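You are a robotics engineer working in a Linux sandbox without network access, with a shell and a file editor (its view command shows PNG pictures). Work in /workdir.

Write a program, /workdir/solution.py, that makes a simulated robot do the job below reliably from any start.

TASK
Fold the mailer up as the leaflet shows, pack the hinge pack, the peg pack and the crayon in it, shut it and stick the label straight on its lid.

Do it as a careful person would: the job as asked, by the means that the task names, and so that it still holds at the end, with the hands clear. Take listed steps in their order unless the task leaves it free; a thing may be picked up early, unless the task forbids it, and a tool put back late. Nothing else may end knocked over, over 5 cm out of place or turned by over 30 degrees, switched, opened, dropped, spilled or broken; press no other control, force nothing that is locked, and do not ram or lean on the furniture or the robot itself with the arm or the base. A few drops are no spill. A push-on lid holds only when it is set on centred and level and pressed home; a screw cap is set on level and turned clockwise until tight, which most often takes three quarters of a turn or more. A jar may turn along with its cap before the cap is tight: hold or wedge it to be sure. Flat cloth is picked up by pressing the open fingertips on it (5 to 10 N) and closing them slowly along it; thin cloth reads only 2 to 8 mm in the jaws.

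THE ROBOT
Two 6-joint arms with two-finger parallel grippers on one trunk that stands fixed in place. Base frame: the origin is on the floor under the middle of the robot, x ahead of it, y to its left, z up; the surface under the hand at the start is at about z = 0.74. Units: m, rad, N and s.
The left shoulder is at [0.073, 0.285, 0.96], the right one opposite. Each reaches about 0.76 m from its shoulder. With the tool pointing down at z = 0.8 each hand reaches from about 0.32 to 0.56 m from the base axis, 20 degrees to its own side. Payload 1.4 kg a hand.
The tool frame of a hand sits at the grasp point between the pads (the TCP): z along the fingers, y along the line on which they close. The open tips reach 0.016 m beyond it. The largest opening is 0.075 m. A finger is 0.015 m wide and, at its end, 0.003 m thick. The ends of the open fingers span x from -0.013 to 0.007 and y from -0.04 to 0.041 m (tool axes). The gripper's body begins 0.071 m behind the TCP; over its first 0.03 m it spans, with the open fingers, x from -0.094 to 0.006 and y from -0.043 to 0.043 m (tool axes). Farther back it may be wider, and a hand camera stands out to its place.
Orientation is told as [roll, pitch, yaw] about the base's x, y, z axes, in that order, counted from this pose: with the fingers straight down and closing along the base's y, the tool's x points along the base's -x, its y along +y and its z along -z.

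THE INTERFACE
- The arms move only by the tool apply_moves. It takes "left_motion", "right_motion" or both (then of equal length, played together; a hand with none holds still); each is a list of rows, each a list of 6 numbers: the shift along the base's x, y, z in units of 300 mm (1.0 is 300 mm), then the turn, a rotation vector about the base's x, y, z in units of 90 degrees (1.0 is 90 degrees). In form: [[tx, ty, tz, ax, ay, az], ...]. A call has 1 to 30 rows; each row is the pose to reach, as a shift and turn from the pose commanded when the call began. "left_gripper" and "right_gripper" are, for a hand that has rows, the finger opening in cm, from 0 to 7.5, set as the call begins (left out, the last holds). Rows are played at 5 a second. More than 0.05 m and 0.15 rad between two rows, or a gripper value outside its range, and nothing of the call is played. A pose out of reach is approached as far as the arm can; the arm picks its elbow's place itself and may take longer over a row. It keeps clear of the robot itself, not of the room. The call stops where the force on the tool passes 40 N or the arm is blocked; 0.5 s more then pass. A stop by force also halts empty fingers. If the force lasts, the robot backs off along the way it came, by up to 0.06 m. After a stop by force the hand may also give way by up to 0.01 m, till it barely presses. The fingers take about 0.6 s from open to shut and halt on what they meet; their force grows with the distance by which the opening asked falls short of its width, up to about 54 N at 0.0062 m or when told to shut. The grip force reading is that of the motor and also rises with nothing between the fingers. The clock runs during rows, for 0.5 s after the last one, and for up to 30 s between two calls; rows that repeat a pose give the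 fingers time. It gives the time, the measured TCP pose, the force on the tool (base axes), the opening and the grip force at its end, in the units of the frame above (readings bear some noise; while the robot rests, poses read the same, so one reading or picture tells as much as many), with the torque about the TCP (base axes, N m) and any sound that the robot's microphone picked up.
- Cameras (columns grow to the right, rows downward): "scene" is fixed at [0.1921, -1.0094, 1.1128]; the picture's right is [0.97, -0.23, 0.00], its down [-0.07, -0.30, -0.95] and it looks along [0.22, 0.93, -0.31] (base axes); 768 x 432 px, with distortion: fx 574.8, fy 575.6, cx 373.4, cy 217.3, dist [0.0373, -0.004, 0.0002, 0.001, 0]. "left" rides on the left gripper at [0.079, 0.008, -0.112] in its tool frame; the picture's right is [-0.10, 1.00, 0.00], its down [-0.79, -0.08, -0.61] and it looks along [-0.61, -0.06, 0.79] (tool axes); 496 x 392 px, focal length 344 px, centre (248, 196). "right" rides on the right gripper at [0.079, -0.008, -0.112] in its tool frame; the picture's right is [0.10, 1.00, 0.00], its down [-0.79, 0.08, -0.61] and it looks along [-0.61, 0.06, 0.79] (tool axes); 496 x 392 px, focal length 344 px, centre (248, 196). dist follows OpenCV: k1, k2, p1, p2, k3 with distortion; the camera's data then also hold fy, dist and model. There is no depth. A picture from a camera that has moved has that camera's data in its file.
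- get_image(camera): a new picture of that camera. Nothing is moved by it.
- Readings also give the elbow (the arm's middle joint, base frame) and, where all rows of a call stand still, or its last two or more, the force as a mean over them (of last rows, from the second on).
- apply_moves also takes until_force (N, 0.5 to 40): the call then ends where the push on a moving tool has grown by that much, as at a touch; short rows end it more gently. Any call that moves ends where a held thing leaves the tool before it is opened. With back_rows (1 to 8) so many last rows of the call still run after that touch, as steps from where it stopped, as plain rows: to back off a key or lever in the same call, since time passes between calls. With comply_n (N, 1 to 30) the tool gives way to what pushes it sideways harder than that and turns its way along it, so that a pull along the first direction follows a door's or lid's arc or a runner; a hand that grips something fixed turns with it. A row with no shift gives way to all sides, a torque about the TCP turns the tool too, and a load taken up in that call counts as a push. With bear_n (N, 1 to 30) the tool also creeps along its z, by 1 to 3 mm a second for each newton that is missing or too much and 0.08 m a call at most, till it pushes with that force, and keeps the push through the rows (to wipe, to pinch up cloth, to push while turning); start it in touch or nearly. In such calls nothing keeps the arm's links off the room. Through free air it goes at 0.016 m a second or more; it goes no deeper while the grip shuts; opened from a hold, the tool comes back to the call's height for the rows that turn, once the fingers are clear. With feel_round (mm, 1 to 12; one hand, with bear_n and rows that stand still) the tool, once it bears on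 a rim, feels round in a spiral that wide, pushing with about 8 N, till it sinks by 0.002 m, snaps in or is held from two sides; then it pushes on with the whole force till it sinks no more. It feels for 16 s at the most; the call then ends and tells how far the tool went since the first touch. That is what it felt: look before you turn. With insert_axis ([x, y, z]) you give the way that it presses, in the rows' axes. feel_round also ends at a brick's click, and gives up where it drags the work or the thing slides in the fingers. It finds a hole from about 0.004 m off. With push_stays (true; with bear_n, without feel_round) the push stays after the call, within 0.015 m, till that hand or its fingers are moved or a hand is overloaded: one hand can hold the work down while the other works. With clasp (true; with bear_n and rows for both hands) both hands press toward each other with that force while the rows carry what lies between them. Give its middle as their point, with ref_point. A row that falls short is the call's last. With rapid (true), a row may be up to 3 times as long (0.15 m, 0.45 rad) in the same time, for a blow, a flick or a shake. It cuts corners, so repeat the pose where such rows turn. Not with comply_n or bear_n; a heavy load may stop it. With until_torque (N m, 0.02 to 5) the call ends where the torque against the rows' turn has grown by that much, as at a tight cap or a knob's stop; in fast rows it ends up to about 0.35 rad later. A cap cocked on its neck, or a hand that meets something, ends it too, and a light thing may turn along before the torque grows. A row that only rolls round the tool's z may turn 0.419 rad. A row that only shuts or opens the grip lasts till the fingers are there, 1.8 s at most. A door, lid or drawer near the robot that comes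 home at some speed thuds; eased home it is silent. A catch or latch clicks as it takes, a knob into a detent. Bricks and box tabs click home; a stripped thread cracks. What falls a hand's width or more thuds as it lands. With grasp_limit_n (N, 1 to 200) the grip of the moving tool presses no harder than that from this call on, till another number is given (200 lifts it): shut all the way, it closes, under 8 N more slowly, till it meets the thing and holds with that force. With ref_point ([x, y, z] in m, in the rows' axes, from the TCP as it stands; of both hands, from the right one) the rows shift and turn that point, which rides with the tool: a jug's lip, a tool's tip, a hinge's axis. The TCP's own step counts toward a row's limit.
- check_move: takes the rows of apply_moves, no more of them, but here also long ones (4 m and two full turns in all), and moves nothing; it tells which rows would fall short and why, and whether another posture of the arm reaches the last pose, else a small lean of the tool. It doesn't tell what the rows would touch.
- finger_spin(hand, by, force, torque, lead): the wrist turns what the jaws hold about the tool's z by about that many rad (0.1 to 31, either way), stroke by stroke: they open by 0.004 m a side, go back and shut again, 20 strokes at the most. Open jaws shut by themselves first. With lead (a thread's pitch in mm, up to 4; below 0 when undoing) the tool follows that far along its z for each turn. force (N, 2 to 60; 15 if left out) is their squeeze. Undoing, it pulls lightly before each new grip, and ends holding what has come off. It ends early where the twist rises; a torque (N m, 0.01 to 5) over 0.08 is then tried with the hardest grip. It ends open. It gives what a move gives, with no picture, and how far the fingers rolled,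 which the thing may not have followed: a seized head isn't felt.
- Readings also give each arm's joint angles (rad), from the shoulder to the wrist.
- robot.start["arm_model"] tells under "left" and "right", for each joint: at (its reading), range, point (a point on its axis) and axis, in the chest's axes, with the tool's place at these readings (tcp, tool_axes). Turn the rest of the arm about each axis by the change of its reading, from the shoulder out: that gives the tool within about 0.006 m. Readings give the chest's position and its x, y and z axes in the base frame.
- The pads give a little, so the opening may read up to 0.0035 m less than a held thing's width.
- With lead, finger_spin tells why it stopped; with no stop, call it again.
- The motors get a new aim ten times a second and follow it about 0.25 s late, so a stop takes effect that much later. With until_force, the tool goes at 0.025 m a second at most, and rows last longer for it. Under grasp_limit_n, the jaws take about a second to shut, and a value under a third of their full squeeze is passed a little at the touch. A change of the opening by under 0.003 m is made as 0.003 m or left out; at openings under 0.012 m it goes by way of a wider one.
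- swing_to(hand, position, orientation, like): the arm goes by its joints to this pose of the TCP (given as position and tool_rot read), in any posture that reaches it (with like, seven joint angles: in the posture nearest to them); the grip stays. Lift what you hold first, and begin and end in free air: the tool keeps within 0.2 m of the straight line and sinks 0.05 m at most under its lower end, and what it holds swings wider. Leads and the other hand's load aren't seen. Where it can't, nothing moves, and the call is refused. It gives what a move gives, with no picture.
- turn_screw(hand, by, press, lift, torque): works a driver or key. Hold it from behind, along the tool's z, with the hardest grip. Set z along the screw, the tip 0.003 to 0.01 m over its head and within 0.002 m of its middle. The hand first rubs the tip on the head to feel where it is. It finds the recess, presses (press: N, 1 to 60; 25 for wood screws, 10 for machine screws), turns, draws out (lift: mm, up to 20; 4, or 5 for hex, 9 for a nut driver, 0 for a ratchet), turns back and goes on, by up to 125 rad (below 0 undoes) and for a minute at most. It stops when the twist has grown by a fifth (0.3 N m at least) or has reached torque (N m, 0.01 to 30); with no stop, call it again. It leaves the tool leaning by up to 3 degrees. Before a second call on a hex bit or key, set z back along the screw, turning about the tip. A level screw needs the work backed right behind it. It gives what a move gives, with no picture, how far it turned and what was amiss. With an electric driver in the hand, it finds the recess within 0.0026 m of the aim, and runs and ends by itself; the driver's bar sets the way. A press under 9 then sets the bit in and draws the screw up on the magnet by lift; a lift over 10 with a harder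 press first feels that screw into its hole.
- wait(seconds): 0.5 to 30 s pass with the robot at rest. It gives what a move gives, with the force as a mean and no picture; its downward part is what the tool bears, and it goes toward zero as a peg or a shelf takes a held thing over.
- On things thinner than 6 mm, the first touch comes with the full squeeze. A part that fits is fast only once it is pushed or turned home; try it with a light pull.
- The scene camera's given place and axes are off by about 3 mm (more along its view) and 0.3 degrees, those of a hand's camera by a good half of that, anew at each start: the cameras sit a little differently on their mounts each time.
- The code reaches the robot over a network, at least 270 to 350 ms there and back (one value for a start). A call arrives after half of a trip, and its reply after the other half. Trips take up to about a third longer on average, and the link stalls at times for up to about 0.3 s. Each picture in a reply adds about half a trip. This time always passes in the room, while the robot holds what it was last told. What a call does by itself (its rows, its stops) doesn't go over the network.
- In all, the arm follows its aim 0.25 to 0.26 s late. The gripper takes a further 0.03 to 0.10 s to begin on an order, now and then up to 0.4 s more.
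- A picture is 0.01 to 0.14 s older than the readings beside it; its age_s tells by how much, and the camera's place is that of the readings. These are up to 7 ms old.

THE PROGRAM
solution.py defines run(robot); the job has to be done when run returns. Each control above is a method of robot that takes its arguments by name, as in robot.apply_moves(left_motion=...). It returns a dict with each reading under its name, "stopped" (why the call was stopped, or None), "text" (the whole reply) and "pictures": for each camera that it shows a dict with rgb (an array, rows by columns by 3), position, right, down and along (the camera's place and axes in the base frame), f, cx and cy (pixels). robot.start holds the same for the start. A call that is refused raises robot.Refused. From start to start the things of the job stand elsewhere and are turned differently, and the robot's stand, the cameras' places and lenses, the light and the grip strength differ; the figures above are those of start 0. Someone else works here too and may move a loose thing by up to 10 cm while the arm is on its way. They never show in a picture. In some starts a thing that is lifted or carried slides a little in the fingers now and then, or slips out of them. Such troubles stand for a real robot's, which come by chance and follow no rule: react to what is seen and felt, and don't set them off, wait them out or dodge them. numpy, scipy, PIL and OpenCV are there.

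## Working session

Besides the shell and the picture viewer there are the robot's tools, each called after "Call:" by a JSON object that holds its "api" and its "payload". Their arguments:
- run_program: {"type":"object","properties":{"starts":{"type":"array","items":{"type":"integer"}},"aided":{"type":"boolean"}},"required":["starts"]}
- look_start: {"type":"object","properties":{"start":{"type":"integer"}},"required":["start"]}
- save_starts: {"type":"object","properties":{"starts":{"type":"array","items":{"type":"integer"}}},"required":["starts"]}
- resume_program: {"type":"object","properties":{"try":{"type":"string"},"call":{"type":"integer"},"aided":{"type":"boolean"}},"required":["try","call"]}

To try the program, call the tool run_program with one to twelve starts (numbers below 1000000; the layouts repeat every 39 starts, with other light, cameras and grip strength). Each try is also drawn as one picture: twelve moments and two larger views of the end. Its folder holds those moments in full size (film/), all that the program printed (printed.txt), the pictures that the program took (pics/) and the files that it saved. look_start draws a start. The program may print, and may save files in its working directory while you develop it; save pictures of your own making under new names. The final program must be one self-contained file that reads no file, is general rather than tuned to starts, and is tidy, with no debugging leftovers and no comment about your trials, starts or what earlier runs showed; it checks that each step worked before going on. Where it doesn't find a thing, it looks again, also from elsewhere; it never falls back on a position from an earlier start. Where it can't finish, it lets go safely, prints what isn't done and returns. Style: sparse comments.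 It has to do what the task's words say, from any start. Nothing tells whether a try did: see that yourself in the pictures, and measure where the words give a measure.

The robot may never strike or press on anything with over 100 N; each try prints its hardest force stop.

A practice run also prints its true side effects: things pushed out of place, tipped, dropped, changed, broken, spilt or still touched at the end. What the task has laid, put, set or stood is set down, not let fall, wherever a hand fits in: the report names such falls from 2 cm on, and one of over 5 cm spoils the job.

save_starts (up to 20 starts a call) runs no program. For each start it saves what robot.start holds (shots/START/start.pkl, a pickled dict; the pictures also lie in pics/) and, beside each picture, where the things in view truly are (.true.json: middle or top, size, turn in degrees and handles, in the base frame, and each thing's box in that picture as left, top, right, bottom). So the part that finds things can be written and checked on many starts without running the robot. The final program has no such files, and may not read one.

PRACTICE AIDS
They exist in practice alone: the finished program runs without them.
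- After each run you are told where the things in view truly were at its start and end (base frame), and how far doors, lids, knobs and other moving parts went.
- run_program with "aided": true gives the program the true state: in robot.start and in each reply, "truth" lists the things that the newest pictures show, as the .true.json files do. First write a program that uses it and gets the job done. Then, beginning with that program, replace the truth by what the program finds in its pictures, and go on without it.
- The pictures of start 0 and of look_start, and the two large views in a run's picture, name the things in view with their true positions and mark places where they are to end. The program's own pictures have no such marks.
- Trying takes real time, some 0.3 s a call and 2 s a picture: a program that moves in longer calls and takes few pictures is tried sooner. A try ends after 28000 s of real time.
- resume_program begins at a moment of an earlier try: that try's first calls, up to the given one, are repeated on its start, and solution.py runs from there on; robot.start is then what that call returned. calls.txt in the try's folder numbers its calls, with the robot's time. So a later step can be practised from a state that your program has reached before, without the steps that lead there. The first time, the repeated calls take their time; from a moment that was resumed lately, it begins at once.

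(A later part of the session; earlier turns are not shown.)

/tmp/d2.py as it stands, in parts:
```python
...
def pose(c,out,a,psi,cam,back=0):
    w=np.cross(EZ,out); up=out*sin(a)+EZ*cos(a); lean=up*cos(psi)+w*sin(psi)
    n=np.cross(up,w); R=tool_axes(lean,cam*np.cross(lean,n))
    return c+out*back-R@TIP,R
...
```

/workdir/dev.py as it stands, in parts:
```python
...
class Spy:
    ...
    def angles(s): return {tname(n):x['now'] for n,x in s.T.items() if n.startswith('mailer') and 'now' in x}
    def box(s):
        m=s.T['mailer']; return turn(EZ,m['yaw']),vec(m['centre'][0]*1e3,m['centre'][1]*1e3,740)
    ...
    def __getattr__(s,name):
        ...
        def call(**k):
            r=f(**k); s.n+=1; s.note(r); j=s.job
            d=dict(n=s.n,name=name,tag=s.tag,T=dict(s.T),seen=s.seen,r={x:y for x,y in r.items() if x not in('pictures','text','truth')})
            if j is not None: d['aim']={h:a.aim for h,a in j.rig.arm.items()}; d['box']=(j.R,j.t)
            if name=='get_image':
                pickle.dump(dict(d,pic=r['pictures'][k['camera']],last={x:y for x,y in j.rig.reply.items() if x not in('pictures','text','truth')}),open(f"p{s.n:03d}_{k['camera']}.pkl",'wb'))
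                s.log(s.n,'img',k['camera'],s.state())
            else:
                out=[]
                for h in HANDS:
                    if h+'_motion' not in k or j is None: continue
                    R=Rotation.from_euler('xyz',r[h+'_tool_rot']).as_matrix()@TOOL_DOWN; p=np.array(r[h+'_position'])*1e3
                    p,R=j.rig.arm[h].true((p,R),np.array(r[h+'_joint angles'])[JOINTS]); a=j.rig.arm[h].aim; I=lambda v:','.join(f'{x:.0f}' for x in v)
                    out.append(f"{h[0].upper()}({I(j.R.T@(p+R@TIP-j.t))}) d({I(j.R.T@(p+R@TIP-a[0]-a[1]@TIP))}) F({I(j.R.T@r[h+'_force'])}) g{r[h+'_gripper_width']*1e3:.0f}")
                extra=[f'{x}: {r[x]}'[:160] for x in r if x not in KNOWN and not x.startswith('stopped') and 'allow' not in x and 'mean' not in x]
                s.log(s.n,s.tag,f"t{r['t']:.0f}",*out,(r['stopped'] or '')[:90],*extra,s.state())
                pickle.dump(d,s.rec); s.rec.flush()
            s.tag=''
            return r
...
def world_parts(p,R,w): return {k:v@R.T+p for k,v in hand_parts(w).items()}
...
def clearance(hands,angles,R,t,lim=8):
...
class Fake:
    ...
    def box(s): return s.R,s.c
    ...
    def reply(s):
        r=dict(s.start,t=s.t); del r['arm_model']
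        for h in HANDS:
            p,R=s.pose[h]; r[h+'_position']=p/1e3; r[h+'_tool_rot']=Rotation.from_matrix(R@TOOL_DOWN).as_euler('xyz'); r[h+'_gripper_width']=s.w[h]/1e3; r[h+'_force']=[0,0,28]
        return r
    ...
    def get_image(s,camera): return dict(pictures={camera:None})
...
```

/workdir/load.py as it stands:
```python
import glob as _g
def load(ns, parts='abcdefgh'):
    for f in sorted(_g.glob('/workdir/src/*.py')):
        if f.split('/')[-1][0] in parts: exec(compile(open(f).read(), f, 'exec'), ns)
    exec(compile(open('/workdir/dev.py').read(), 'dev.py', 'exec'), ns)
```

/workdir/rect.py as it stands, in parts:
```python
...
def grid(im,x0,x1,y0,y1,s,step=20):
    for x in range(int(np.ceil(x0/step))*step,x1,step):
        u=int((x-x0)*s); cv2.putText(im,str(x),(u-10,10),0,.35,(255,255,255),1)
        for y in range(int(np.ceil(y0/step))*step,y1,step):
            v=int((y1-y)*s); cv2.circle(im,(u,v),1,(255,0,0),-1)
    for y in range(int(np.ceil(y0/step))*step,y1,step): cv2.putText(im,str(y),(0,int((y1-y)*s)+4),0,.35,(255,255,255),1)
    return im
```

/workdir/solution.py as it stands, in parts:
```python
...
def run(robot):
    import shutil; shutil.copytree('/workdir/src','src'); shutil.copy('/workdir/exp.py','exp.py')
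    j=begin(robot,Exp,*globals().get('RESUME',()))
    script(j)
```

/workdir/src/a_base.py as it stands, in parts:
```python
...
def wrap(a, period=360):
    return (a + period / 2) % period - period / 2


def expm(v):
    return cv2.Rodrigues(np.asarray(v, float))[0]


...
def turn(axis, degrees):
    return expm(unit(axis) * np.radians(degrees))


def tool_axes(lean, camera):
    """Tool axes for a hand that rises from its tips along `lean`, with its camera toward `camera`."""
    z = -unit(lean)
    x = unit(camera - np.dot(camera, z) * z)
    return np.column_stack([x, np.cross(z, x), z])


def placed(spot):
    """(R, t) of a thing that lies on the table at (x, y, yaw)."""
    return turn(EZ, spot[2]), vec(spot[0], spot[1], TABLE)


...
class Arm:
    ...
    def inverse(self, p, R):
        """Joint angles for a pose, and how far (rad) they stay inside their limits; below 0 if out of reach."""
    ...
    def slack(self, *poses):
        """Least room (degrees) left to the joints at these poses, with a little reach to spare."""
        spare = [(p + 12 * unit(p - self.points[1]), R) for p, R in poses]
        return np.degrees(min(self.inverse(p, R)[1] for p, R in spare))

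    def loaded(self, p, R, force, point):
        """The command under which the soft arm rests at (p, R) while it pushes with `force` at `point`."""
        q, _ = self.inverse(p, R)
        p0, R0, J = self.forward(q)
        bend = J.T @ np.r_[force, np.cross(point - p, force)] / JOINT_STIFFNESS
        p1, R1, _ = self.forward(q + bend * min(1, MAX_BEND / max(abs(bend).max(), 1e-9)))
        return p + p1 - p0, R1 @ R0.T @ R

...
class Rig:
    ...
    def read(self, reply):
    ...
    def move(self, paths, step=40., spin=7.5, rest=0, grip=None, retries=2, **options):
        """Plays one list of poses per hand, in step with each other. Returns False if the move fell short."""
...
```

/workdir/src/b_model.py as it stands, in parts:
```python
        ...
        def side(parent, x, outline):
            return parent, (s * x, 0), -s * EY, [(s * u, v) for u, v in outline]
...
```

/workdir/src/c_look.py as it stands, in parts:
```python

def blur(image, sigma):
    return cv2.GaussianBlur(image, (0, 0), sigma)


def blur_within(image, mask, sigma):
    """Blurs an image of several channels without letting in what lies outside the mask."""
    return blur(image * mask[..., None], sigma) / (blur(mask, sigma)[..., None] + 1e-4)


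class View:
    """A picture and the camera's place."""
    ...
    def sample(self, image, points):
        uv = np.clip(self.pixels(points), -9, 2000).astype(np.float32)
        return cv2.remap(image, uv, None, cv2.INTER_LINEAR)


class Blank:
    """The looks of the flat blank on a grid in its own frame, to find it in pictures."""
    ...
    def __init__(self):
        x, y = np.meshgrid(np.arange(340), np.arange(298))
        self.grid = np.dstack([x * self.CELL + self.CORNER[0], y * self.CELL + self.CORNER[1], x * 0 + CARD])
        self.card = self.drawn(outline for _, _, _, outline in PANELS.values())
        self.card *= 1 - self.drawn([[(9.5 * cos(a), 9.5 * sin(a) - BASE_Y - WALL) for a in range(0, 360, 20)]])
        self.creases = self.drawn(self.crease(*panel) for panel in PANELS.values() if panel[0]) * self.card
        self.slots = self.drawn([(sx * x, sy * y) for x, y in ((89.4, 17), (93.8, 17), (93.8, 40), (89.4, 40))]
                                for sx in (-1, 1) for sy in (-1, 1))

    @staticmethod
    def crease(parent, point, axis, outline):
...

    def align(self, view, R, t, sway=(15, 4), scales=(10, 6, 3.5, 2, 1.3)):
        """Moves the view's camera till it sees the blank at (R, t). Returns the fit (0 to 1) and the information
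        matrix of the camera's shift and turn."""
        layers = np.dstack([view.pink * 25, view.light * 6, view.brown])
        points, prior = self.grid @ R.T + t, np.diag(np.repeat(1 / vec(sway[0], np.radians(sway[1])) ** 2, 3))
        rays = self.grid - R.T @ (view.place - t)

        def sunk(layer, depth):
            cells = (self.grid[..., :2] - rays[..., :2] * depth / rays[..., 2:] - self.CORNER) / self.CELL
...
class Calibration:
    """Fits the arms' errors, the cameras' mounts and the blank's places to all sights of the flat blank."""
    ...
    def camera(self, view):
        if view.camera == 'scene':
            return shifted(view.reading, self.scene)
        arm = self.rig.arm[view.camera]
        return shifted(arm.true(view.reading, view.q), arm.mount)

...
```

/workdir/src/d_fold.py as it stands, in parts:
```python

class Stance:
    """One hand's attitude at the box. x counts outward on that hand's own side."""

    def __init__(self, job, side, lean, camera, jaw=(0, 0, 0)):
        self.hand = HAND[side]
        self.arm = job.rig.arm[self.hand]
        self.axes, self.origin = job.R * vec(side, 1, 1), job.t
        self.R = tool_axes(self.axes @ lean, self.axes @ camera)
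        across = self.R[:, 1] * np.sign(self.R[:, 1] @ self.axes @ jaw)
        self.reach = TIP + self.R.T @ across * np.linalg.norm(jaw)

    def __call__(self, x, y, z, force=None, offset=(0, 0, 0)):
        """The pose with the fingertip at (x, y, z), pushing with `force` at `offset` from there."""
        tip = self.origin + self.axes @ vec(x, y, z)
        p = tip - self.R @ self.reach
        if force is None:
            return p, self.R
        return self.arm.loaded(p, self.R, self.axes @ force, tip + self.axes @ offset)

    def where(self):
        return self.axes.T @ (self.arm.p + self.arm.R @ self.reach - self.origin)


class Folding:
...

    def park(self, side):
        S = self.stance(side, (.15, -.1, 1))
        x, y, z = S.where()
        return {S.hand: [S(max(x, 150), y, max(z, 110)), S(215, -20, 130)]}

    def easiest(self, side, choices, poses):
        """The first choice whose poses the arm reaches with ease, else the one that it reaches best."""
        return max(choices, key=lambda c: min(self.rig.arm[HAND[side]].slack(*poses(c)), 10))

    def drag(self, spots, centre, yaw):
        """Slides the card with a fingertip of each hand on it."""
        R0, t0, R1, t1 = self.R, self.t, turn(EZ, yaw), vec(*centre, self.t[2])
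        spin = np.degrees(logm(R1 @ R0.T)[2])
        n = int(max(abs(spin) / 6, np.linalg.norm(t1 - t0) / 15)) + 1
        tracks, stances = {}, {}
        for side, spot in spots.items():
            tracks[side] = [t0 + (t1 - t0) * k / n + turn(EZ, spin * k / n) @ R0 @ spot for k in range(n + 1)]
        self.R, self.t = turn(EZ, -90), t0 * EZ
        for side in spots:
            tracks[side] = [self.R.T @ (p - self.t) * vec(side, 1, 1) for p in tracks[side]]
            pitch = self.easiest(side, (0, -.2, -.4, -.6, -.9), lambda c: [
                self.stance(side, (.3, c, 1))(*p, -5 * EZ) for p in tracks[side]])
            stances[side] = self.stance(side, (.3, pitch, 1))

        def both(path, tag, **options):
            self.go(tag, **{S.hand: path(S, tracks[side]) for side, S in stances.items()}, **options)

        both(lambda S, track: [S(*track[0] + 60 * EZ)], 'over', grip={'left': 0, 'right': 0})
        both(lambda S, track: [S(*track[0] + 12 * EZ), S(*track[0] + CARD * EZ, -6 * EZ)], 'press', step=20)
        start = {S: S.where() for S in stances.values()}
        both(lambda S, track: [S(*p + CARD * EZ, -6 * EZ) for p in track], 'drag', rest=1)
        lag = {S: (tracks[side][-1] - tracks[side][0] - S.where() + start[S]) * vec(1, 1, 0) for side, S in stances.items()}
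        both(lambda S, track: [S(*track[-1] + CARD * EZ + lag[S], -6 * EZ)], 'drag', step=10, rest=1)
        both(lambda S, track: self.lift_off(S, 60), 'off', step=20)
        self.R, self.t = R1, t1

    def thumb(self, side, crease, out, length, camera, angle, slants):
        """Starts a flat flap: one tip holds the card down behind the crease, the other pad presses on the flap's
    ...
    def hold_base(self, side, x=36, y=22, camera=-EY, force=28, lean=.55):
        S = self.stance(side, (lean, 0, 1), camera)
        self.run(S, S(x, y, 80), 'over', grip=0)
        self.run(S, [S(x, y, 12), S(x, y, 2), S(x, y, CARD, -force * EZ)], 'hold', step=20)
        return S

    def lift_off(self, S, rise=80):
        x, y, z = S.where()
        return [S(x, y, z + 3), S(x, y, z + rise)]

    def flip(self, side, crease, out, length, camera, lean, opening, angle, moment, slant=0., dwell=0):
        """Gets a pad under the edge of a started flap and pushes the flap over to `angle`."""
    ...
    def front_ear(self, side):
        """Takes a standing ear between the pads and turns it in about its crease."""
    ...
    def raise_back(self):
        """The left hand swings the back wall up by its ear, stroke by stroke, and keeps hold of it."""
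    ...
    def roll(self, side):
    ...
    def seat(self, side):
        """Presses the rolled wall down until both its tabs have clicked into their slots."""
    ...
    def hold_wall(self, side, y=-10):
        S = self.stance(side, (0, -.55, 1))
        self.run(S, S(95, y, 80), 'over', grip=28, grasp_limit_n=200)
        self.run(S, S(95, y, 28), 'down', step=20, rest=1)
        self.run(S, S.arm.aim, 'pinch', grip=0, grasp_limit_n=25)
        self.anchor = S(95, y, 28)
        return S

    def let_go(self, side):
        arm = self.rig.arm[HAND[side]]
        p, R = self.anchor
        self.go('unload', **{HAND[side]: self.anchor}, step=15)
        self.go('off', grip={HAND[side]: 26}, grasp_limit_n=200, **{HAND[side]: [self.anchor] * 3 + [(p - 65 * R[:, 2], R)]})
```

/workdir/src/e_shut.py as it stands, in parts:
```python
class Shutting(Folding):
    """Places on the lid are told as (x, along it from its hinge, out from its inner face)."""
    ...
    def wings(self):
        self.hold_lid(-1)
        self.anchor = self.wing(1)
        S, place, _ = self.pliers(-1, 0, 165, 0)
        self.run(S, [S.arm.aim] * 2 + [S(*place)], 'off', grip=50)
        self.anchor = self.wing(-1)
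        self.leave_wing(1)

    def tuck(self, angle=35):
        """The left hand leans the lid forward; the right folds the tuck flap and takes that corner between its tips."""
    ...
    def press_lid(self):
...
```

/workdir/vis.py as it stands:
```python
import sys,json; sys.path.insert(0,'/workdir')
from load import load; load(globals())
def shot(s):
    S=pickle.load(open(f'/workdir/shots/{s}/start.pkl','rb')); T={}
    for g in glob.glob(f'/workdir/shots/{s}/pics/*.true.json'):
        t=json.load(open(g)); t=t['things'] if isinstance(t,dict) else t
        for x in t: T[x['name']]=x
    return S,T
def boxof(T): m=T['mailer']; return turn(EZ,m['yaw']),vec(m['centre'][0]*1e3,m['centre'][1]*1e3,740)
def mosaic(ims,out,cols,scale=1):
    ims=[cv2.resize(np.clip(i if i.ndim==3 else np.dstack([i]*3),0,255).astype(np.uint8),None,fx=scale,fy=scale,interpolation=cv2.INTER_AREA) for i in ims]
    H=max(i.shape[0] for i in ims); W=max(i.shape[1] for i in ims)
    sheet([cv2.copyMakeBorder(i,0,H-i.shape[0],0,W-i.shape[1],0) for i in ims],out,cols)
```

View /workdir/v/m.png

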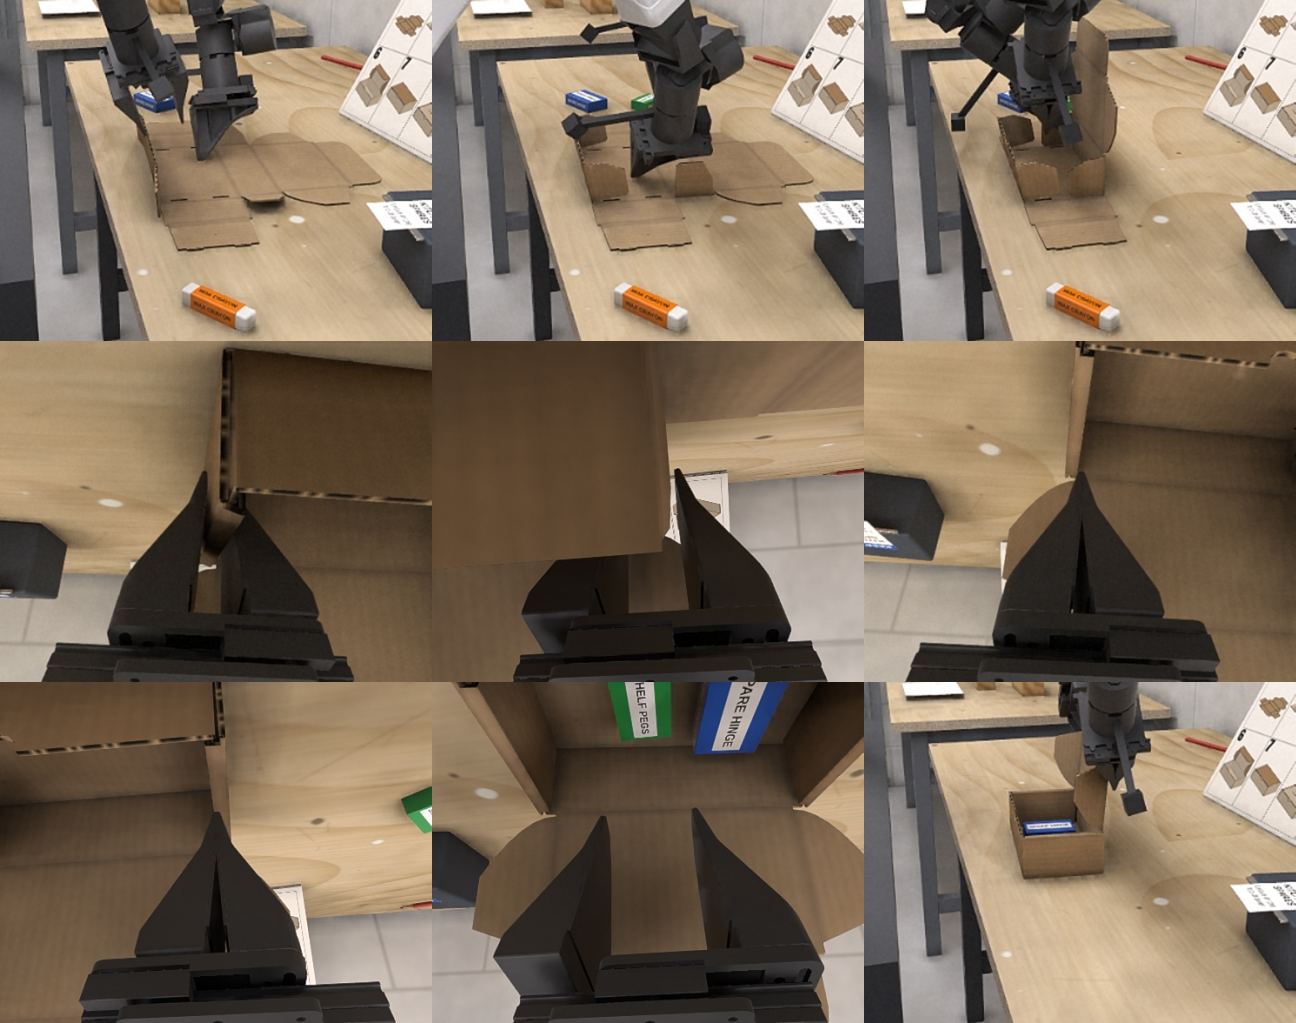

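```bash
cd /workdir && python3 - <<'E'
s=open('src/c_look.py').read()
s=s.replace('''    def align(self, view''','''    def match(self, view):
        """How well the view agrees with the blank at each (yaw, x, y) of the table's grid."""
        seen = view.sample(np.dstack([view.pink, view.brown]), GROUND + CARD * EZ)
        mask = (seen[..., 1] > .99).astype(np.float32)
        detail = blur_within(seen[..., :1], mask, 1.2) - blur_within(seen[..., :1], mask, 5)
        detail = np.clip(detail[..., 0], -.02, .02) * mask
        scores = []
        for shape in self.shapes:
            shape = blur(shape, 1.2) - blur(shape, 5)
            scores.append(overlap(detail, shape) / np.sqrt(overlap(mask, shape ** 2) + 30))
        return np.array(scores)

    def align(self, view''')
s=s.replace('''                                for sx in (-1, 1) for sy in (-1, 1))
''','''                                for sx in (-1, 1) for sy in (-1, 1))
        self.shapes = [stamp([outline for _, _, _, outline in PANELS.values()], yaw) for yaw in YAWS]
''')
s=s.replace('''

def blur(image''','''

# A grid on the table, and the turns of the blank that are tried on it.
CELL, YAWS = 5., np.arange(-180, 180, 5.)
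GROUND = np.dstack(np.meshgrid(np.arange(0, 950, CELL), np.arange(-700, 700, CELL), TABLE, indexing='ij'))


def stamp(outlines, yaw=0., reach=70):
    """Outlines drawn in cells of the grid about their origin."""
    image = np.zeros((2 * reach + 1, 2 * reach + 1), np.uint8)
    for outline in outlines:
        corners = np.array(outline) @ turn(EZ, yaw)[:2, :2].T / CELL + reach
        cv2.fillPoly(image, [np.round(corners[:, ::-1] * 16).astype(np.int32)], 1, shift=4)
    return image.astype(np.float32)


def overlap(layer, shape):
    return cv2.filter2D(layer.astype(np.float32), -1, shape, borderType=cv2.BORDER_CONSTANT)


def spot_of(index):
    """(x, y, yaw) of an index into (yaw, x, y)."""
    return np.r_[GROUND[index[1], index[2], :2], YAWS[index[0]]]


def best(scores):
    return np.unravel_index(scores.argmax(), scores.shape)


def blur(image''',1)
open('src/c_look.py','w').write(s)
E
cat > /tmp/s1.py <<'E'
exec(open('/workdir/vis.py').read())
B=Blank(); bad=0
for s in range(39):
    S,T=shot(s); R,t=boxof(T); yaw=T['mailer']['yaw']; out=[]; tot=0; t0=time.time()
    for c in('scene','left','right'):
        V=View(S['pictures'][c],c); M=B.match(V); i=best(M); e=spot_of(i)-(t[0],t[1],yaw); e[2]=wrap(e[2])
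        near=(abs(wrap(YAWS-yaw))<11)[:,None,None]&(np.linalg.norm(GROUND[...,:2]-t[:2],axis=2)<50)
        out.append(f'{c[0]} {e[0]:4.0f},{e[1]:4.0f},{e[2]:4.0f} {M[near].max():.2f}/{M[~near].max():.2f}')
        tot=tot+ndimage.maximum_filter(M,(3,11,11),mode=('wrap','constant','constant'))+.2*M
    e=spot_of(best(tot))-(t[0],t[1],yaw); e[2]=wrap(e[2]); far=(abs(wrap(YAWS-yaw))>20)[:,None,None]|(np.linalg.norm(GROUND[...,:2]-t[:2],axis=2)>90)
    print(s,' | '.join(out),'| all',e.round(),f'{tot.max():.2f}/{tot[far].max():.2f}',f'{time.time()-t0:.0f}s')
E
python3 /tmp/s1.py
```

```text
Traceback (most recent call last):
  File "/tmp/s1.py", line 6, in <module>
    V=View(S['pictures'][c],c); M=B.match(V); i=best(M); e=spot_of(i)-(t[0],t[1],yaw); e[2]=wrap(e[2])
                                  ~~~~~~~^^^
  File "/workdir/src/c_look.py", line 108, in match
    detail = blur_within(seen[..., :1], mask, 1.2) - blur_within(seen[..., :1], mask, 5)
             ~~~~~~~~~~~^^^^^^^^^^^^^^^^^^^^^^^^^^
  File "/workdir/src/c_look.py", line 36, in blur_within
    return blur(image * mask[..., None], sigma) / (blur(mask, sigma)[..., None] + 1e-4)
           ~~~~~~~~~~~~~~~~~~~~~~~~~~~~~~~~~~~~~^~~~~~~~~~~~~~~~~~~~~~~~~~~~~~~~~~~~~~~
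ValueError: operands could not be broadcast together with shapes (190,280) (190,280,1) 
```

```bash
cd /workdir && python3 - <<'E'
s=open('src/c_look.py').read()
s=s.replace('''        seen = view.sample(np.dstack([view.pink, view.brown]), GROUND + CARD * EZ)
        mask = (seen[..., 1] > .99).astype(np.float32)
        detail = blur_within(seen[..., :1], mask, 1.2) - blur_within(seen[..., :1], mask, 5)
        detail = np.clip(detail[..., 0], -.02, .02) * mask
''','''        seen = view.sample(np.dstack([blur(view.pink, 1), view.brown]), GROUND + CARD * EZ)
        mask = (seen[..., 1] > .99).astype(np.float32)
        detail = np.clip(blur_within(seen, mask, 1.2) - blur_within(seen, mask, 5), -.02, .02)[..., 0] * mask
''')
open('src/c_look.py','w').write(s)
E
python3 /tmp/s1.py
```

```text
0 s   -4,  -9,  -1 0.29/0.25 | l    1,   1,   4 0.25/0.17 | r   -4,   6,   4 0.25/0.14 | all [-4.  1.  4.] 0.90/0.57 2s
1 s    3,  -2,   0 0.29/0.18 | l  -12,  -7,   5 0.20/0.11 | r   23,   8,  -5 0.20/0.13 | all [ 3. -2.  0.] 0.79/0.46 3s
2 s   -4,   0,  -1 0.32/0.24 | l    6,  10,   4 0.22/0.15 | r  -34,  -5,   4 0.16/0.15 | all [-4.  0. -1.] 0.80/0.62 3s
3 s    5,  -8,   0 0.40/0.22 | l  -25,  -8,   0 0.24/0.15 | r  -10,  -3,   0 0.33/0.19 | all [-5. -3.  0.] 1.13/0.65 3s
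4 s    2,   2,   1 0.29/0.15 | l  -18,  12,   1 0.13/0.11 | r   -3,  -3,   1 0.22/0.13 | all [-3. -3.  1.] 0.75/0.44 3s
5 s   -8,   8,   0 0.35/0.21 | l   12, -22,   5 0.29/0.20 | r  -13, -12,   0 0.24/0.16 | all [-8. -2.  0.] 1.00/0.58 3s
6 s    1,  -2,  -2 0.32/0.16 | l   -4,   8,   3 0.24/0.13 | r  -14, -12,  -2 0.23/0.13 | all [-4.  3.  3.] 0.91/0.47 3s
7 s    2,   8,  -1 0.37/0.25 | l   22,  -2,   4 0.25/0.17 | r    2,  13,  -1 0.26/0.19 | all [ 2.  8. -1.] 1.02/0.70 3s
8 s   -3,  -1,  -1 0.33/0.20 | l   -3,  -6,   4 0.33/0.18 | r   -8,   9,  -1 0.31/0.21 | all [-8.  4. -1.] 1.16/0.62 3s
9 s  493, 514,  35 0.21/0.23 | l  143, 369,  20 0.06/0.07 | r   -7, -16,   0 0.10/0.07 | all [-12.   9.   0.] 0.41/0.28 3s
10 s   -6,   7,  -2 0.36/0.18 | l  -21,  12,   3 0.20/0.15 | r  -41,  12,  -2 0.10/0.10 | all [-16.   7.  -2.] 0.74/0.38 3s
11 s    4,  10,  -1 0.33/0.16 | l    4,   0,  -1 0.21/0.11 | r   29, -10,  -1 0.17/0.14 | all [ 4.  5. -1.] 0.82/0.42 3s
12 s    0,   3,   3 0.31/0.17 | l   25, -17,   3 0.21/0.16 | r    5,   8,  -2 0.29/0.15 | all [ 5.  8. -2.] 0.94/0.55 3s
13 s    0,  -1,   2 0.39/0.28 | l   20, -26,   7 0.25/0.21 | r   -5,   4,   2 0.28/0.17 | all [ 0. -1.  2.] 1.07/0.58 2s
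14 s    2,   4,   2 0.24/0.18 | l  -18,  -1,   2 0.18/0.13 | r  -13,  -1,   2 0.21/0.13 | all [-8. -1.  2.] 0.73/0.46 2s
15 s   -1,   4,   1 0.39/0.20 | l   14, -16,   1 0.28/0.18 | r  -21,   9,   1 0.21/0.16 | all [-6.  4.  1.] 1.00/0.52 2s
16 s    0,   0,   2 0.36/0.25 | l  -10,   0,  -3 0.31/0.18 | r   -5,  -5,   2 0.31/0.18 | all [ 0. -5.  2.] 1.15/0.67 2s
17 s   -1,   1,   0 0.29/0.17 | l    4,  -9,   0 0.25/0.15 | r  -16,   1,   5 0.20/0.16 | all [-1.  1.  0.] 0.87/0.56 2s
18 s   -4,   8,   1 0.29/0.23 | l   21, -17,   6 0.19/0.15 | r   16,  18,   1 0.23/0.13 | all [6. 8. 1.] 0.80/0.44 2s
19 s   -5,  -5,  -2 0.27/0.14 | l   15,  30,   3 0.14/0.12 | r   40,  10, 178 0.08/0.08 | all [-5.  5. -2.] 0.54/0.38 3s
20 s    1, -11,  -1 0.26/0.13 | l  181, 469, -46 0.07/0.08 | r   -4,   9,  -1 0.09/0.08 | all [ 1. -1. -1.] 0.49/0.27 3s
21 s    3,   1,  -2 0.27/0.17 | l   -2, -14,  -2 0.18/0.12 | r   -2,  11,  -2 0.17/0.11 | all [ 3.  1. -2.] 0.73/0.36 2s
22 s   -6,  21,  -1 0.39/0.18 | l    4, -24,  -1 0.28/0.18 | r  289,-394,-136 0.04/0.08 | all [14.  1.  4.] 0.77/0.41 2s
23 s    5,  -4,   1 0.26/0.15 | l  435, 496,  31 0.12/0.14 | r  -10,   1,   1 0.19/0.13 | all [-5. -4.  1.] 0.67/0.41 3s
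24 s   -6, -11,  -2 0.31/0.17 | l    4,   9,   3 0.25/0.13 | r  -11,  14,  -2 0.20/0.14 | all [-1.  4.  3.] 0.87/0.49 2s
25 s   -1,   0,  -3 0.31/0.21 | l  -16,  -5,   2 0.19/0.15 | r  -16,   0,  -3 0.17/0.11 | all [-11.   0.  -3.] 0.78/0.54 2s
26 s   -9, -25,   0 0.21/0.14 | l  216, 530, -30 0.01/0.07 | r  -19,  -5,   0 0.16/0.11 | all [ -9. -15.   0.] 0.45/0.27 2s
27 s   -8,  -4,  -1 0.28/0.18 | l   -3, -19,   4 0.25/0.14 | r  -18,  -4,   4 0.14/0.10 | all [-8. -4. -1.] 0.78/0.46 2s
28 s    1,  14,  -2 0.33/0.25 | l   -4,  14,  -2 0.27/0.18 | r  -34,  -1,   3 0.10/0.10 | all [-4. 14. -2.] 0.81/0.50 2s
29 s   -6, -11,   0 0.26/0.17 | l  -16, -11,   0 0.25/0.13 | r    9,   4,   0 0.21/0.12 | all [-6. -6.  0.] 0.83/0.40 2s
30 s    4,  -5,  -1 0.32/0.18 | l  -21,   5,  -1 0.19/0.15 | r   14,  10,  -1 0.24/0.13 | all [ 4. -5.  4.] 0.86/0.53 2s
31 s   -2,   2,   0 0.30/0.18 | l  -12,  -8,   0 0.26/0.15 | r   -2,   7,   0 0.27/0.17 | all [-2.  2.  0.] 0.96/0.55 2s
32 s   -7,  17,  -2 0.27/0.20 | l   23,  -8,   3 0.23/0.18 | r   -7,  -3,   3 0.23/0.15 | all [-2.  2.  3.] 0.83/0.60 2s
33 s    0, -54,   2 0.26/0.26 | l  -25,  11,  -3 0.32/0.21 | r  -40, -39,   7 0.20/0.21 | all [-25. -14.   2.] 0.82/0.49 3s
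34 s   -6,  16,   0 0.30/0.17 | l  134, 456, 100 0.07/0.08 | r   -1,  21,   0 0.24/0.13 | all [-6. 16.  0.] 0.73/0.37 3s
35 s    0,   7,   3 0.34/0.26 | l  -60,  12,  -7 0.15/0.17 | r   -5,  -3,  -2 0.26/0.21 | all [-10.   7.  -2.] 0.84/0.71 3s
36 s   -3,   4,  -2 0.26/0.18 | l   -8,  -6,   3 0.22/0.15 | r   -8,   9,  -2 0.24/0.16 | all [-8.  4. -2.] 0.86/0.57 3s
37 s    1,  -2,  -2 0.33/0.19 | l   -9,   8,  -7 0.24/0.15 | r    1,  38,  -2 0.28/0.18 | all [ 1.  8. -2.] 0.95/0.55 3s
38 s    0,  13,   4 0.34/0.21 | l  -10,  -2,   4 0.30/0.21 | r  -10,  28,  -1 0.36/0.22 | all [-5. 13.  4.] 1.15/0.72 3s
```

```bash
cd /workdir && cat > /tmp/g1.py <<'E'
exec(open('/workdir/vis.py').read())
import itertools
Arm.order=lambda s,pose:pose
Arm.true=lambda s,pose,q:pose
_inv=Arm.inverse
def seq(j,st):
    st('thumbL'); j.thumb(-1,vec(EAR_X,78,0),EX,EAR,-EY,34,(.1,.25,.4,.55,.7)); j.go('park',**j.park(-1))
    st('thumbR'); j.thumb(1,vec(EAR_X,78,0),EX,EAR,-EY,34,(.1,.25,.4,.55,.7))
    st('thumbF'); j.thumb(1,vec(45,-BASE_Y,0),-EY,WALL,EX,32,(-.1,-.25,-.4,-.55))
    st('front'); H=j.hold_base(-1); j.flip(1,vec(50,-BASE_Y,0),-EY,WALL,EX,14,50,152,330,-.4,15)
    st('fearR'); j.front_ear(1)
    st('bearR'); j.flip(1,vec(EAR_X,78,0),EX,EAR,-EY,22,40,160,90,.15)
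    st('fearL'); j.run(H,j.lift_off(H)); j.go('park',**j.park(-1)); H=j.hold_base(1,26,14); j.front_ear(-1)
    st('bearL'); j.flip(-1,vec(EAR_X,78,0),EX,EAR,-EY,22,40,160,90,.15)
    st('raise'); j.run(H,j.lift_off(H,60)); H=j.hold_base(1,10,-2,EX,24,.8); j.raise_back(); j.run(H,j.lift_off(H,70))
    st('rollR'); j.roll(1); j.seat(1); j.hold_wall(1)
    st('rollL'); j.roll(-1); j.seat(-1); j.let_go(1); j.go('park',**j.park(-1),**j.park(1))
    st('wings'); j.wings()
    st('tuck'); j.tuck()
    st('press'); j.press_lid()
class F(Fake):
    def log(s,*a): pass
    def apply_moves(s,**k):
        p0=dict(s.pose)
        for h in HANDS:
            s.w[h]=k.get(h+'_gripper',s.w[h]/10)*10
            if h+'_motion' not in k: continue
            rows=k[h+'_motion']
            for i in sorted({len(rows)//2,len(rows)-1} if s.tag not in('over','park','behind','beside') else {len(rows)-1}):
                row=np.array(rows[i]); s.pose[h]=(p0[h][0]+row[:3]*300,expm(row[3:]*np.pi/2)@p0[h][1])
                m=np.degrees(s.arm[h].inverse(*s.pose[h])[1]); P=np.vstack(list(world_parts(*s.pose[h],s.w[h]).values()))
                pl=np.maximum(P[:,0]-163,P[:,2]-858).min()
                if m<s.res.get(s.stage,(99,))[0]: s.res[s.stage]=(m,h[0]+s.tag)
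                s.plat[s.stage]=min(s.plat.get(s.stage,999),pl); s.pts.append((s.stage,h,s.pose[h],s.w[h]))
        s.tag=''; return s.reply()
out={}
part=int(sys.argv[1])
for c in list(itertools.product((310,340,370,400,430),(-60,0,60,120),(-105,-90,-75)))[part::2]:
    f=F(25,c); f.res={}; f.plat={}; f.pts=[]; j=Shutting(f); j.dry=1; j.R,j.t=f.box()
    try: seq(j,lambda n:setattr(f,'stage',n))
    except Exception as e: print(c,e)
    out[c]=(f.res,f.plat,f.pts if c==(370,0,-90) else None); pickle.dump(out,open(f'/tmp/g1_{part}.pkl','wb'))
E
export OMP_NUM_THREADS=1 OPENBLAS_NUM_THREADS=1; time (timeout 570 python3 /tmp/g1.py 0 & timeout 570 python3 /tmp/g1.py 1; wait)
cat > /tmp/g2.py <<'E'
import pickle
o={}
for p in(0,1): o.update(pickle.load(open(f'/tmp/g1_{p}.pkl','rb')))
print(len(o))
for c in sorted(o):
    r,pl,_=o[c]; print(c,' '.join(f'{k}:{t}{m:.0f}' for k,(m,t) in r.items() if m<2),'|',' '.join(f'{k}{v:.0f}' for k,v in pl.items() if v<8))
E
python3 /tmp/g2.py
```

```text
36
(310, -60, -105) rollR:runder-1 | thumbF-16 front-34 fearR3 fearL-4 raise-25 rollR-61 rollL-41 tuck-9 press-13
(310, -60, -90) tuck:lleave-15 | thumbF-12 front-20 raise-27 rollR-43 rollL-39 tuck7 press-4
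(310, -60, -75) fearL:lover-16 rollL:lover-7 tuck:lleave-70 | thumbL-38 thumbF-16 front-17 fearL-32 raise-42 rollR-58 rollL-61 tuck-5 press-0
(310, 0, -105) fearR:rover-8 rollR:rover-5 wings:lbeside-3 tuck:lleave-30 | thumbF-16 front-34 fearR3 fearL-9 raise-33 rollR-62 rollL-47 tuck-9 press-9
(310, 0, -90) tuck:llower-7 | thumbF-11 front-20 raise-25 rollR-40 rollL-43 tuck8 press0
(310, 0, -75) fearL:lover-8 rollL:lover-5 tuck:lleave-48 | thumbF-14 front-17 fearL-27 raise-44 rollR-57 rollL-62 tuck-5 press-4
(310, 60, -105) fearR:rover-16 rollR:rover-7 wings:lbeside-19 tuck:lleave-72 | thumbR-38 thumbF-15 front-34 fearR3 fearL-12 raise-37 rollR-61 rollL-54 tuck-9 press-11
(310, 60, -90) wings:lbeside-3 tuck:lleave-39 | thumbF-10 front-20 raise-28 rollR-42 rollL-43 tuck7 press3
(310, 60, -75) rollL:lunder-1 tuck:lleave-67 | thumbF-14 front-17 fearL-19 raise-47 rollR-61 rollL-61 tuck-5 press-1
(310, 120, -105) thumbR:rroll-57 fearR:rover-22 rollR:rover-0 wings:lbeside-29 tuck:lleave-89 | thumbF-15 front-34 fearR3 fearL-14 raise-39 rollR-61 rollL-55 tuck-8 press-11
(310, 120, -90) thumbR:rroll-57 fearR:rover1 wings:lbeside-21 tuck:lleave-80 | thumbF-17 front-20 raise-31 rollR-43 rollL-43 tuck6 press5
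(310, 120, -75) wings:lbeside-9 tuck:lleave-67 | thumbF-18 front-17 fearL-4 raise-51 rollR-58 rollL-61 tuck-5 press1
(340, -60, -105)  | front-14 raise1 rollR-49 rollL-39
(340, -60, -90) tuck:lleave-4 | raise2 rollR-24 rollL-18
(340, -60, -75) fearL:lover-11 rollL:lover-0 tuck:lleave-36 | thumbL-14 fearL-6 raise-15 rollR-32 rollL-49
(340, 0, -105) fearR:rover-2 rollR:rover1 wings:lbeside-4 tuck:lleave-28 | front-14 raise-7 rollR-49 rollL-38
(340, 0, -90)  | raise-2 rollR-22 rollL-22
(340, 0, -75) fearL:lover-2 rollL:lover1 tuck:lleave-43 | fearL-1 raise-17 rollR-36 rollL-49
(340, 60, -105) fearR:rover-11 rollR:rover-0 wings:lbeside-18 tuck:lleave-68 | thumbR-14 front-14 raise-11 rollR-49 rollL-38
(340, 60, -90) wings:lbeside-1 tuck:lleave-28 | raise-4 rollR-18 rollL-24
(340, 60, -75) tuck:lleave-35 | fearL7 raise-20 rollR-41 rollL-49
(340, 120, -105) thumbR:rroll-57 fearR:rover-18 wings:lbeside-28 tuck:lleave-86 | front-14 raise-14 rollR-49 rollL-36
(340, 120, -90) thumbR:rroll-57 wings:lbeside-18 tuck:lleave-72 | thumbF7 raise-4 rollR-15 rollL-23
(340, 120, -75) thumbR:rroll-57 wings:lbeside-3 tuck:lleave-44 | thumbF6 raise-24 rollR-45 rollL-49
(370, -60, -90)  | rollR7 rollL1
(370, 0, -105) wings:lbeside-8 tuck:lleave-27 | rollR-35 rollL-16
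(370, 0, -75) tuck:lleave-26 | raise8 rollR-12 rollL-35
(370, 60, -90) wings:lbeside1 tuck:lleave-19 | rollR5 rollL6
(370, 120, -105) thumbR:rroll-57 fearR:rover-13 wings:lbeside-35 tuck:lleave-83 | rollR-35 rollL-16
(370, 120, -75) thumbR:rover-57 thumbF:rroll-57 bearR:rfold-57 tuck:lleave-21 | raise4 rollR-16 rollL-35
(400, -60, -90) thumbL:lroll-57 | 
(400, 0, -105) wings:lbeside-18 tuck:lleave-26 | rollR-5 rollL5
(400, 0, -75) tuck:lleave-13 | rollL-5
(400, 60, -90) thumbR:rroll-57 tuck:lleave-12 | 
(400, 120, -105) thumbR:rroll-57 fearR:rover-9 wings:lbeside-57 tuck:lleave-81 | rollR-5
(400, 120, -75) thumbR:rover-57 thumbF:rroll-57 bearR:rover-57 wings:rbehind-57 tuck:lleave-4 | rollR6 rollL-5
real	9m30.017s
user	18m46.506s
sys	0m0.411s
```

```bash
cd /workdir
cat > src/d_job.py <<'E'


class Stance:
    """One hand's attitude at the box. x counts outward on that hand's own side."""

    def __init__(self, job, side, lean, camera, jaw=(0, 0, 0)):
        self.hand = HAND[side]
        self.arm = job.rig.arm[self.hand]
        self.axes, self.origin = job.R * vec(side, 1, 1), job.t
        self.R = tool_axes(self.axes @ lean, self.axes @ camera)
        across = self.R[:, 1] * np.sign(self.R[:, 1] @ self.axes @ jaw)
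        self.reach = TIP + self.R.T @ across * np.linalg.norm(jaw)

    def __call__(self, x, y, z, force=None, offset=(0, 0, 0)):
        """The pose with the fingertip at (x, y, z), pushing with `force` at `offset` from there."""
        tip = self.origin + self.axes @ vec(x, y, z)
        p = tip - self.R @ self.reach
        if force is None:
            return p, self.R
        return self.arm.loaded(p, self.R, self.axes @ force, tip + self.axes @ offset)

    def where(self):
        return self.axes.T @ (self.arm.p + self.arm.R @ self.reach - self.origin)


class Job:
    """What all steps share: the arms, the cameras, and the box's place (R, t) and fold angles."""

    def __init__(self, robot):
        self.rig = Rig(robot)
        self.calibration = Calibration(self.rig)
        self.R, self.t = placed((0, 0, -90))
        self.angles = {}

    def stance(self, side, lean, camera=-EY, jaw=(0, 0, 0)):
        return Stance(self, side, vec(*lean), vec(*camera), vec(*jaw))

    def go(self, tag='', grip=None, **paths):
        options = {k: paths.pop(k) for k in list(paths) if k not in HANDS}
        self.rig.robot.tag = tag
        return self.rig.move(paths, grip=grip, **options)

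    def run(self, stance, path, tag='', grip=None, **options):
        self.rig.robot.tag = tag
        return self.rig.move({stance.hand: path}, grip=None if grip is None else {stance.hand: grip}, **options)

    def easiest(self, side, choices, poses):
        """The first choice whose poses the arm reaches with ease, else the one that it reaches best."""
        return max(choices, key=lambda c: min(self.rig.arm[HAND[side]].slack(*poses(c)), 10))

    def view(self, camera):
        picture = self.rig.robot.get_image(camera=camera)['pictures'][camera]
        view = View(picture, camera, self.rig.arm[camera].q if camera in HANDS else None)
        view.place, view.axes = self.calibration.camera(view)
        return view

    @staticmethod
    def aloft(side, x, y, z, lean=(0, 0), yaw=0.):
        """A pose over the table. y, the lean's y and the yaw count outward on that hand's side."""
        mirror = vec(1, -side, 1)
        R = tool_axes(vec(*lean, 1) * mirror, -vec(cos(yaw), sin(yaw), 0) * mirror)
        return vec(x, y, TABLE + z) * mirror - R @ TIP, R
E
python3 - <<'E'
s=open('/workdir/src/d_fold.py').read()
a=s.index('class Stance'); b=s.index('    def park')
s=s[:a]+'class Folding(Job):\n'+s[b:]
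a=s.index('    def easiest'); b=s.index('    def drag')
s=s[:a]+s[b:]
open('/workdir/src/f_fold.py','w').write(s)
import os; os.remove('/workdir/src/d_fold.py'); os.rename('/workdir/src/e_shut.py','/workdir/src/h_shut.py')
E
sed -i "s/parts='abcdefgh'/parts='abcdefghijk'/" load.py
cat > exp.py <<'E'
class Exp(Job): pass
SURVEY=[(300,170,240,(0,0),-35),(330,170,250,(.4,0),0),(320,380,250,(.35,0),10),(350,340,230,(0,0),0),(400,200,210,(0,-.25),-75),(380,150,220,(-.15,0),-10)]
def script(j):
    j.view('scene')
    for h in HANDS: j.view(h)
    for p in SURVEY:
        j.go('survey',grip={'left':0,'right':0},rest=2,**{h:j.aloft(s,*p) for s,h in HAND.items()})
        for h in HANDS: j.view(h)
    j.go('survey',**{h:j.aloft(s,*SURVEY[3]) for s,h in HAND.items()}); j.view('scene')
E
cat > /tmp/k1.py <<'E'
exec(open('/workdir/vis.py').read()); exec(open('/workdir/exp.py').read())
f=Fake(25); j=Job(f)
for p in SURVEY: print(p,[round(j.rig.arm[h].slack(j.aloft(s,*p))) for s,h in HAND.items()],clearance({h:(*j.aloft(s,*p),0) for s,h in HAND.items()},{},f.R,f.c))
P=np.array([[*shot(s)[0][h+'_position'],*shot(s)[0][h+'_tool_rot']] for s in range(39) for h in HANDS]); np.set_printoptions(precision=2); print(P[::2].min(0),P[::2].max(0),P[1::2].min(0),P[1::2].max(0))
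E
python3 /tmp/k1.py
```

```text
(300, 170, 240, (0, 0), -35) [7, 7] {}
(330, 170, 250, (0.4, 0), 0) [-21, -21] {}
(320, 380, 250, (0.35, 0), 10) [-15, -15] {}
(350, 340, 230, (0, 0), 0) [8, 8] {}
(400, 200, 210, (0, -0.25), -75) [3, 3] {}
(380, 150, 220, (-0.15, 0), -10) [15, 15] {}
[ 0.25  0.    0.95 -0.01 -0.01 -0.  ] [0.36 0.58 1.02 0.03 0.02 0.  ] [ 0.24 -0.59  0.95 -0.02 -0.02 -0.01] [ 0.38 -0.08  1.03  0.01  0.01  0.01]
```

```bash
cd /workdir && python3 - <<'E'
s=open('exp.py').read()
import re
s=re.sub(r'SURVEY=.*','SURVEY=[(330,340,220,(0,0),0),(340,330,200,(-.1,-.1),80),(360,260,150,(.2,0),20),(400,150,220,(-.2,0),5),(310,160,200,(0,.1),-35),(350,200,200,(-.1,.1),-90),(350,380,200,(-.1,0),-75)]',s)
s=s.replace('SURVEY[3]','SURVEY[0]')
open('exp.py','w').write(s)
E
python3 /tmp/k1.py
```

```text
(330, 340, 220, (0, 0), 0) [12, 12] {}
(340, 330, 200, (-0.1, -0.1), 80) [24, 24] {}
(360, 260, 150, (0.2, 0), 20) [13, 13] {}
(400, 150, 220, (-0.2, 0), 5) [18, 18] {}
(310, 160, 200, (0, 0.1), -35) [19, 19] {}
(350, 200, 200, (-0.1, 0.1), -90) [25, 25] {}
(350, 380, 200, (-0.1, 0), -75) [24, 24] {}
[ 0.25  0.    0.95 -0.01 -0.01 -0.  ] [0.36 0.58 1.02 0.03 0.02 0.  ] [ 0.24 -0.59  0.95 -0.02 -0.02 -0.01] [ 0.38 -0.08  1.03  0.01  0.01  0.01]
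```

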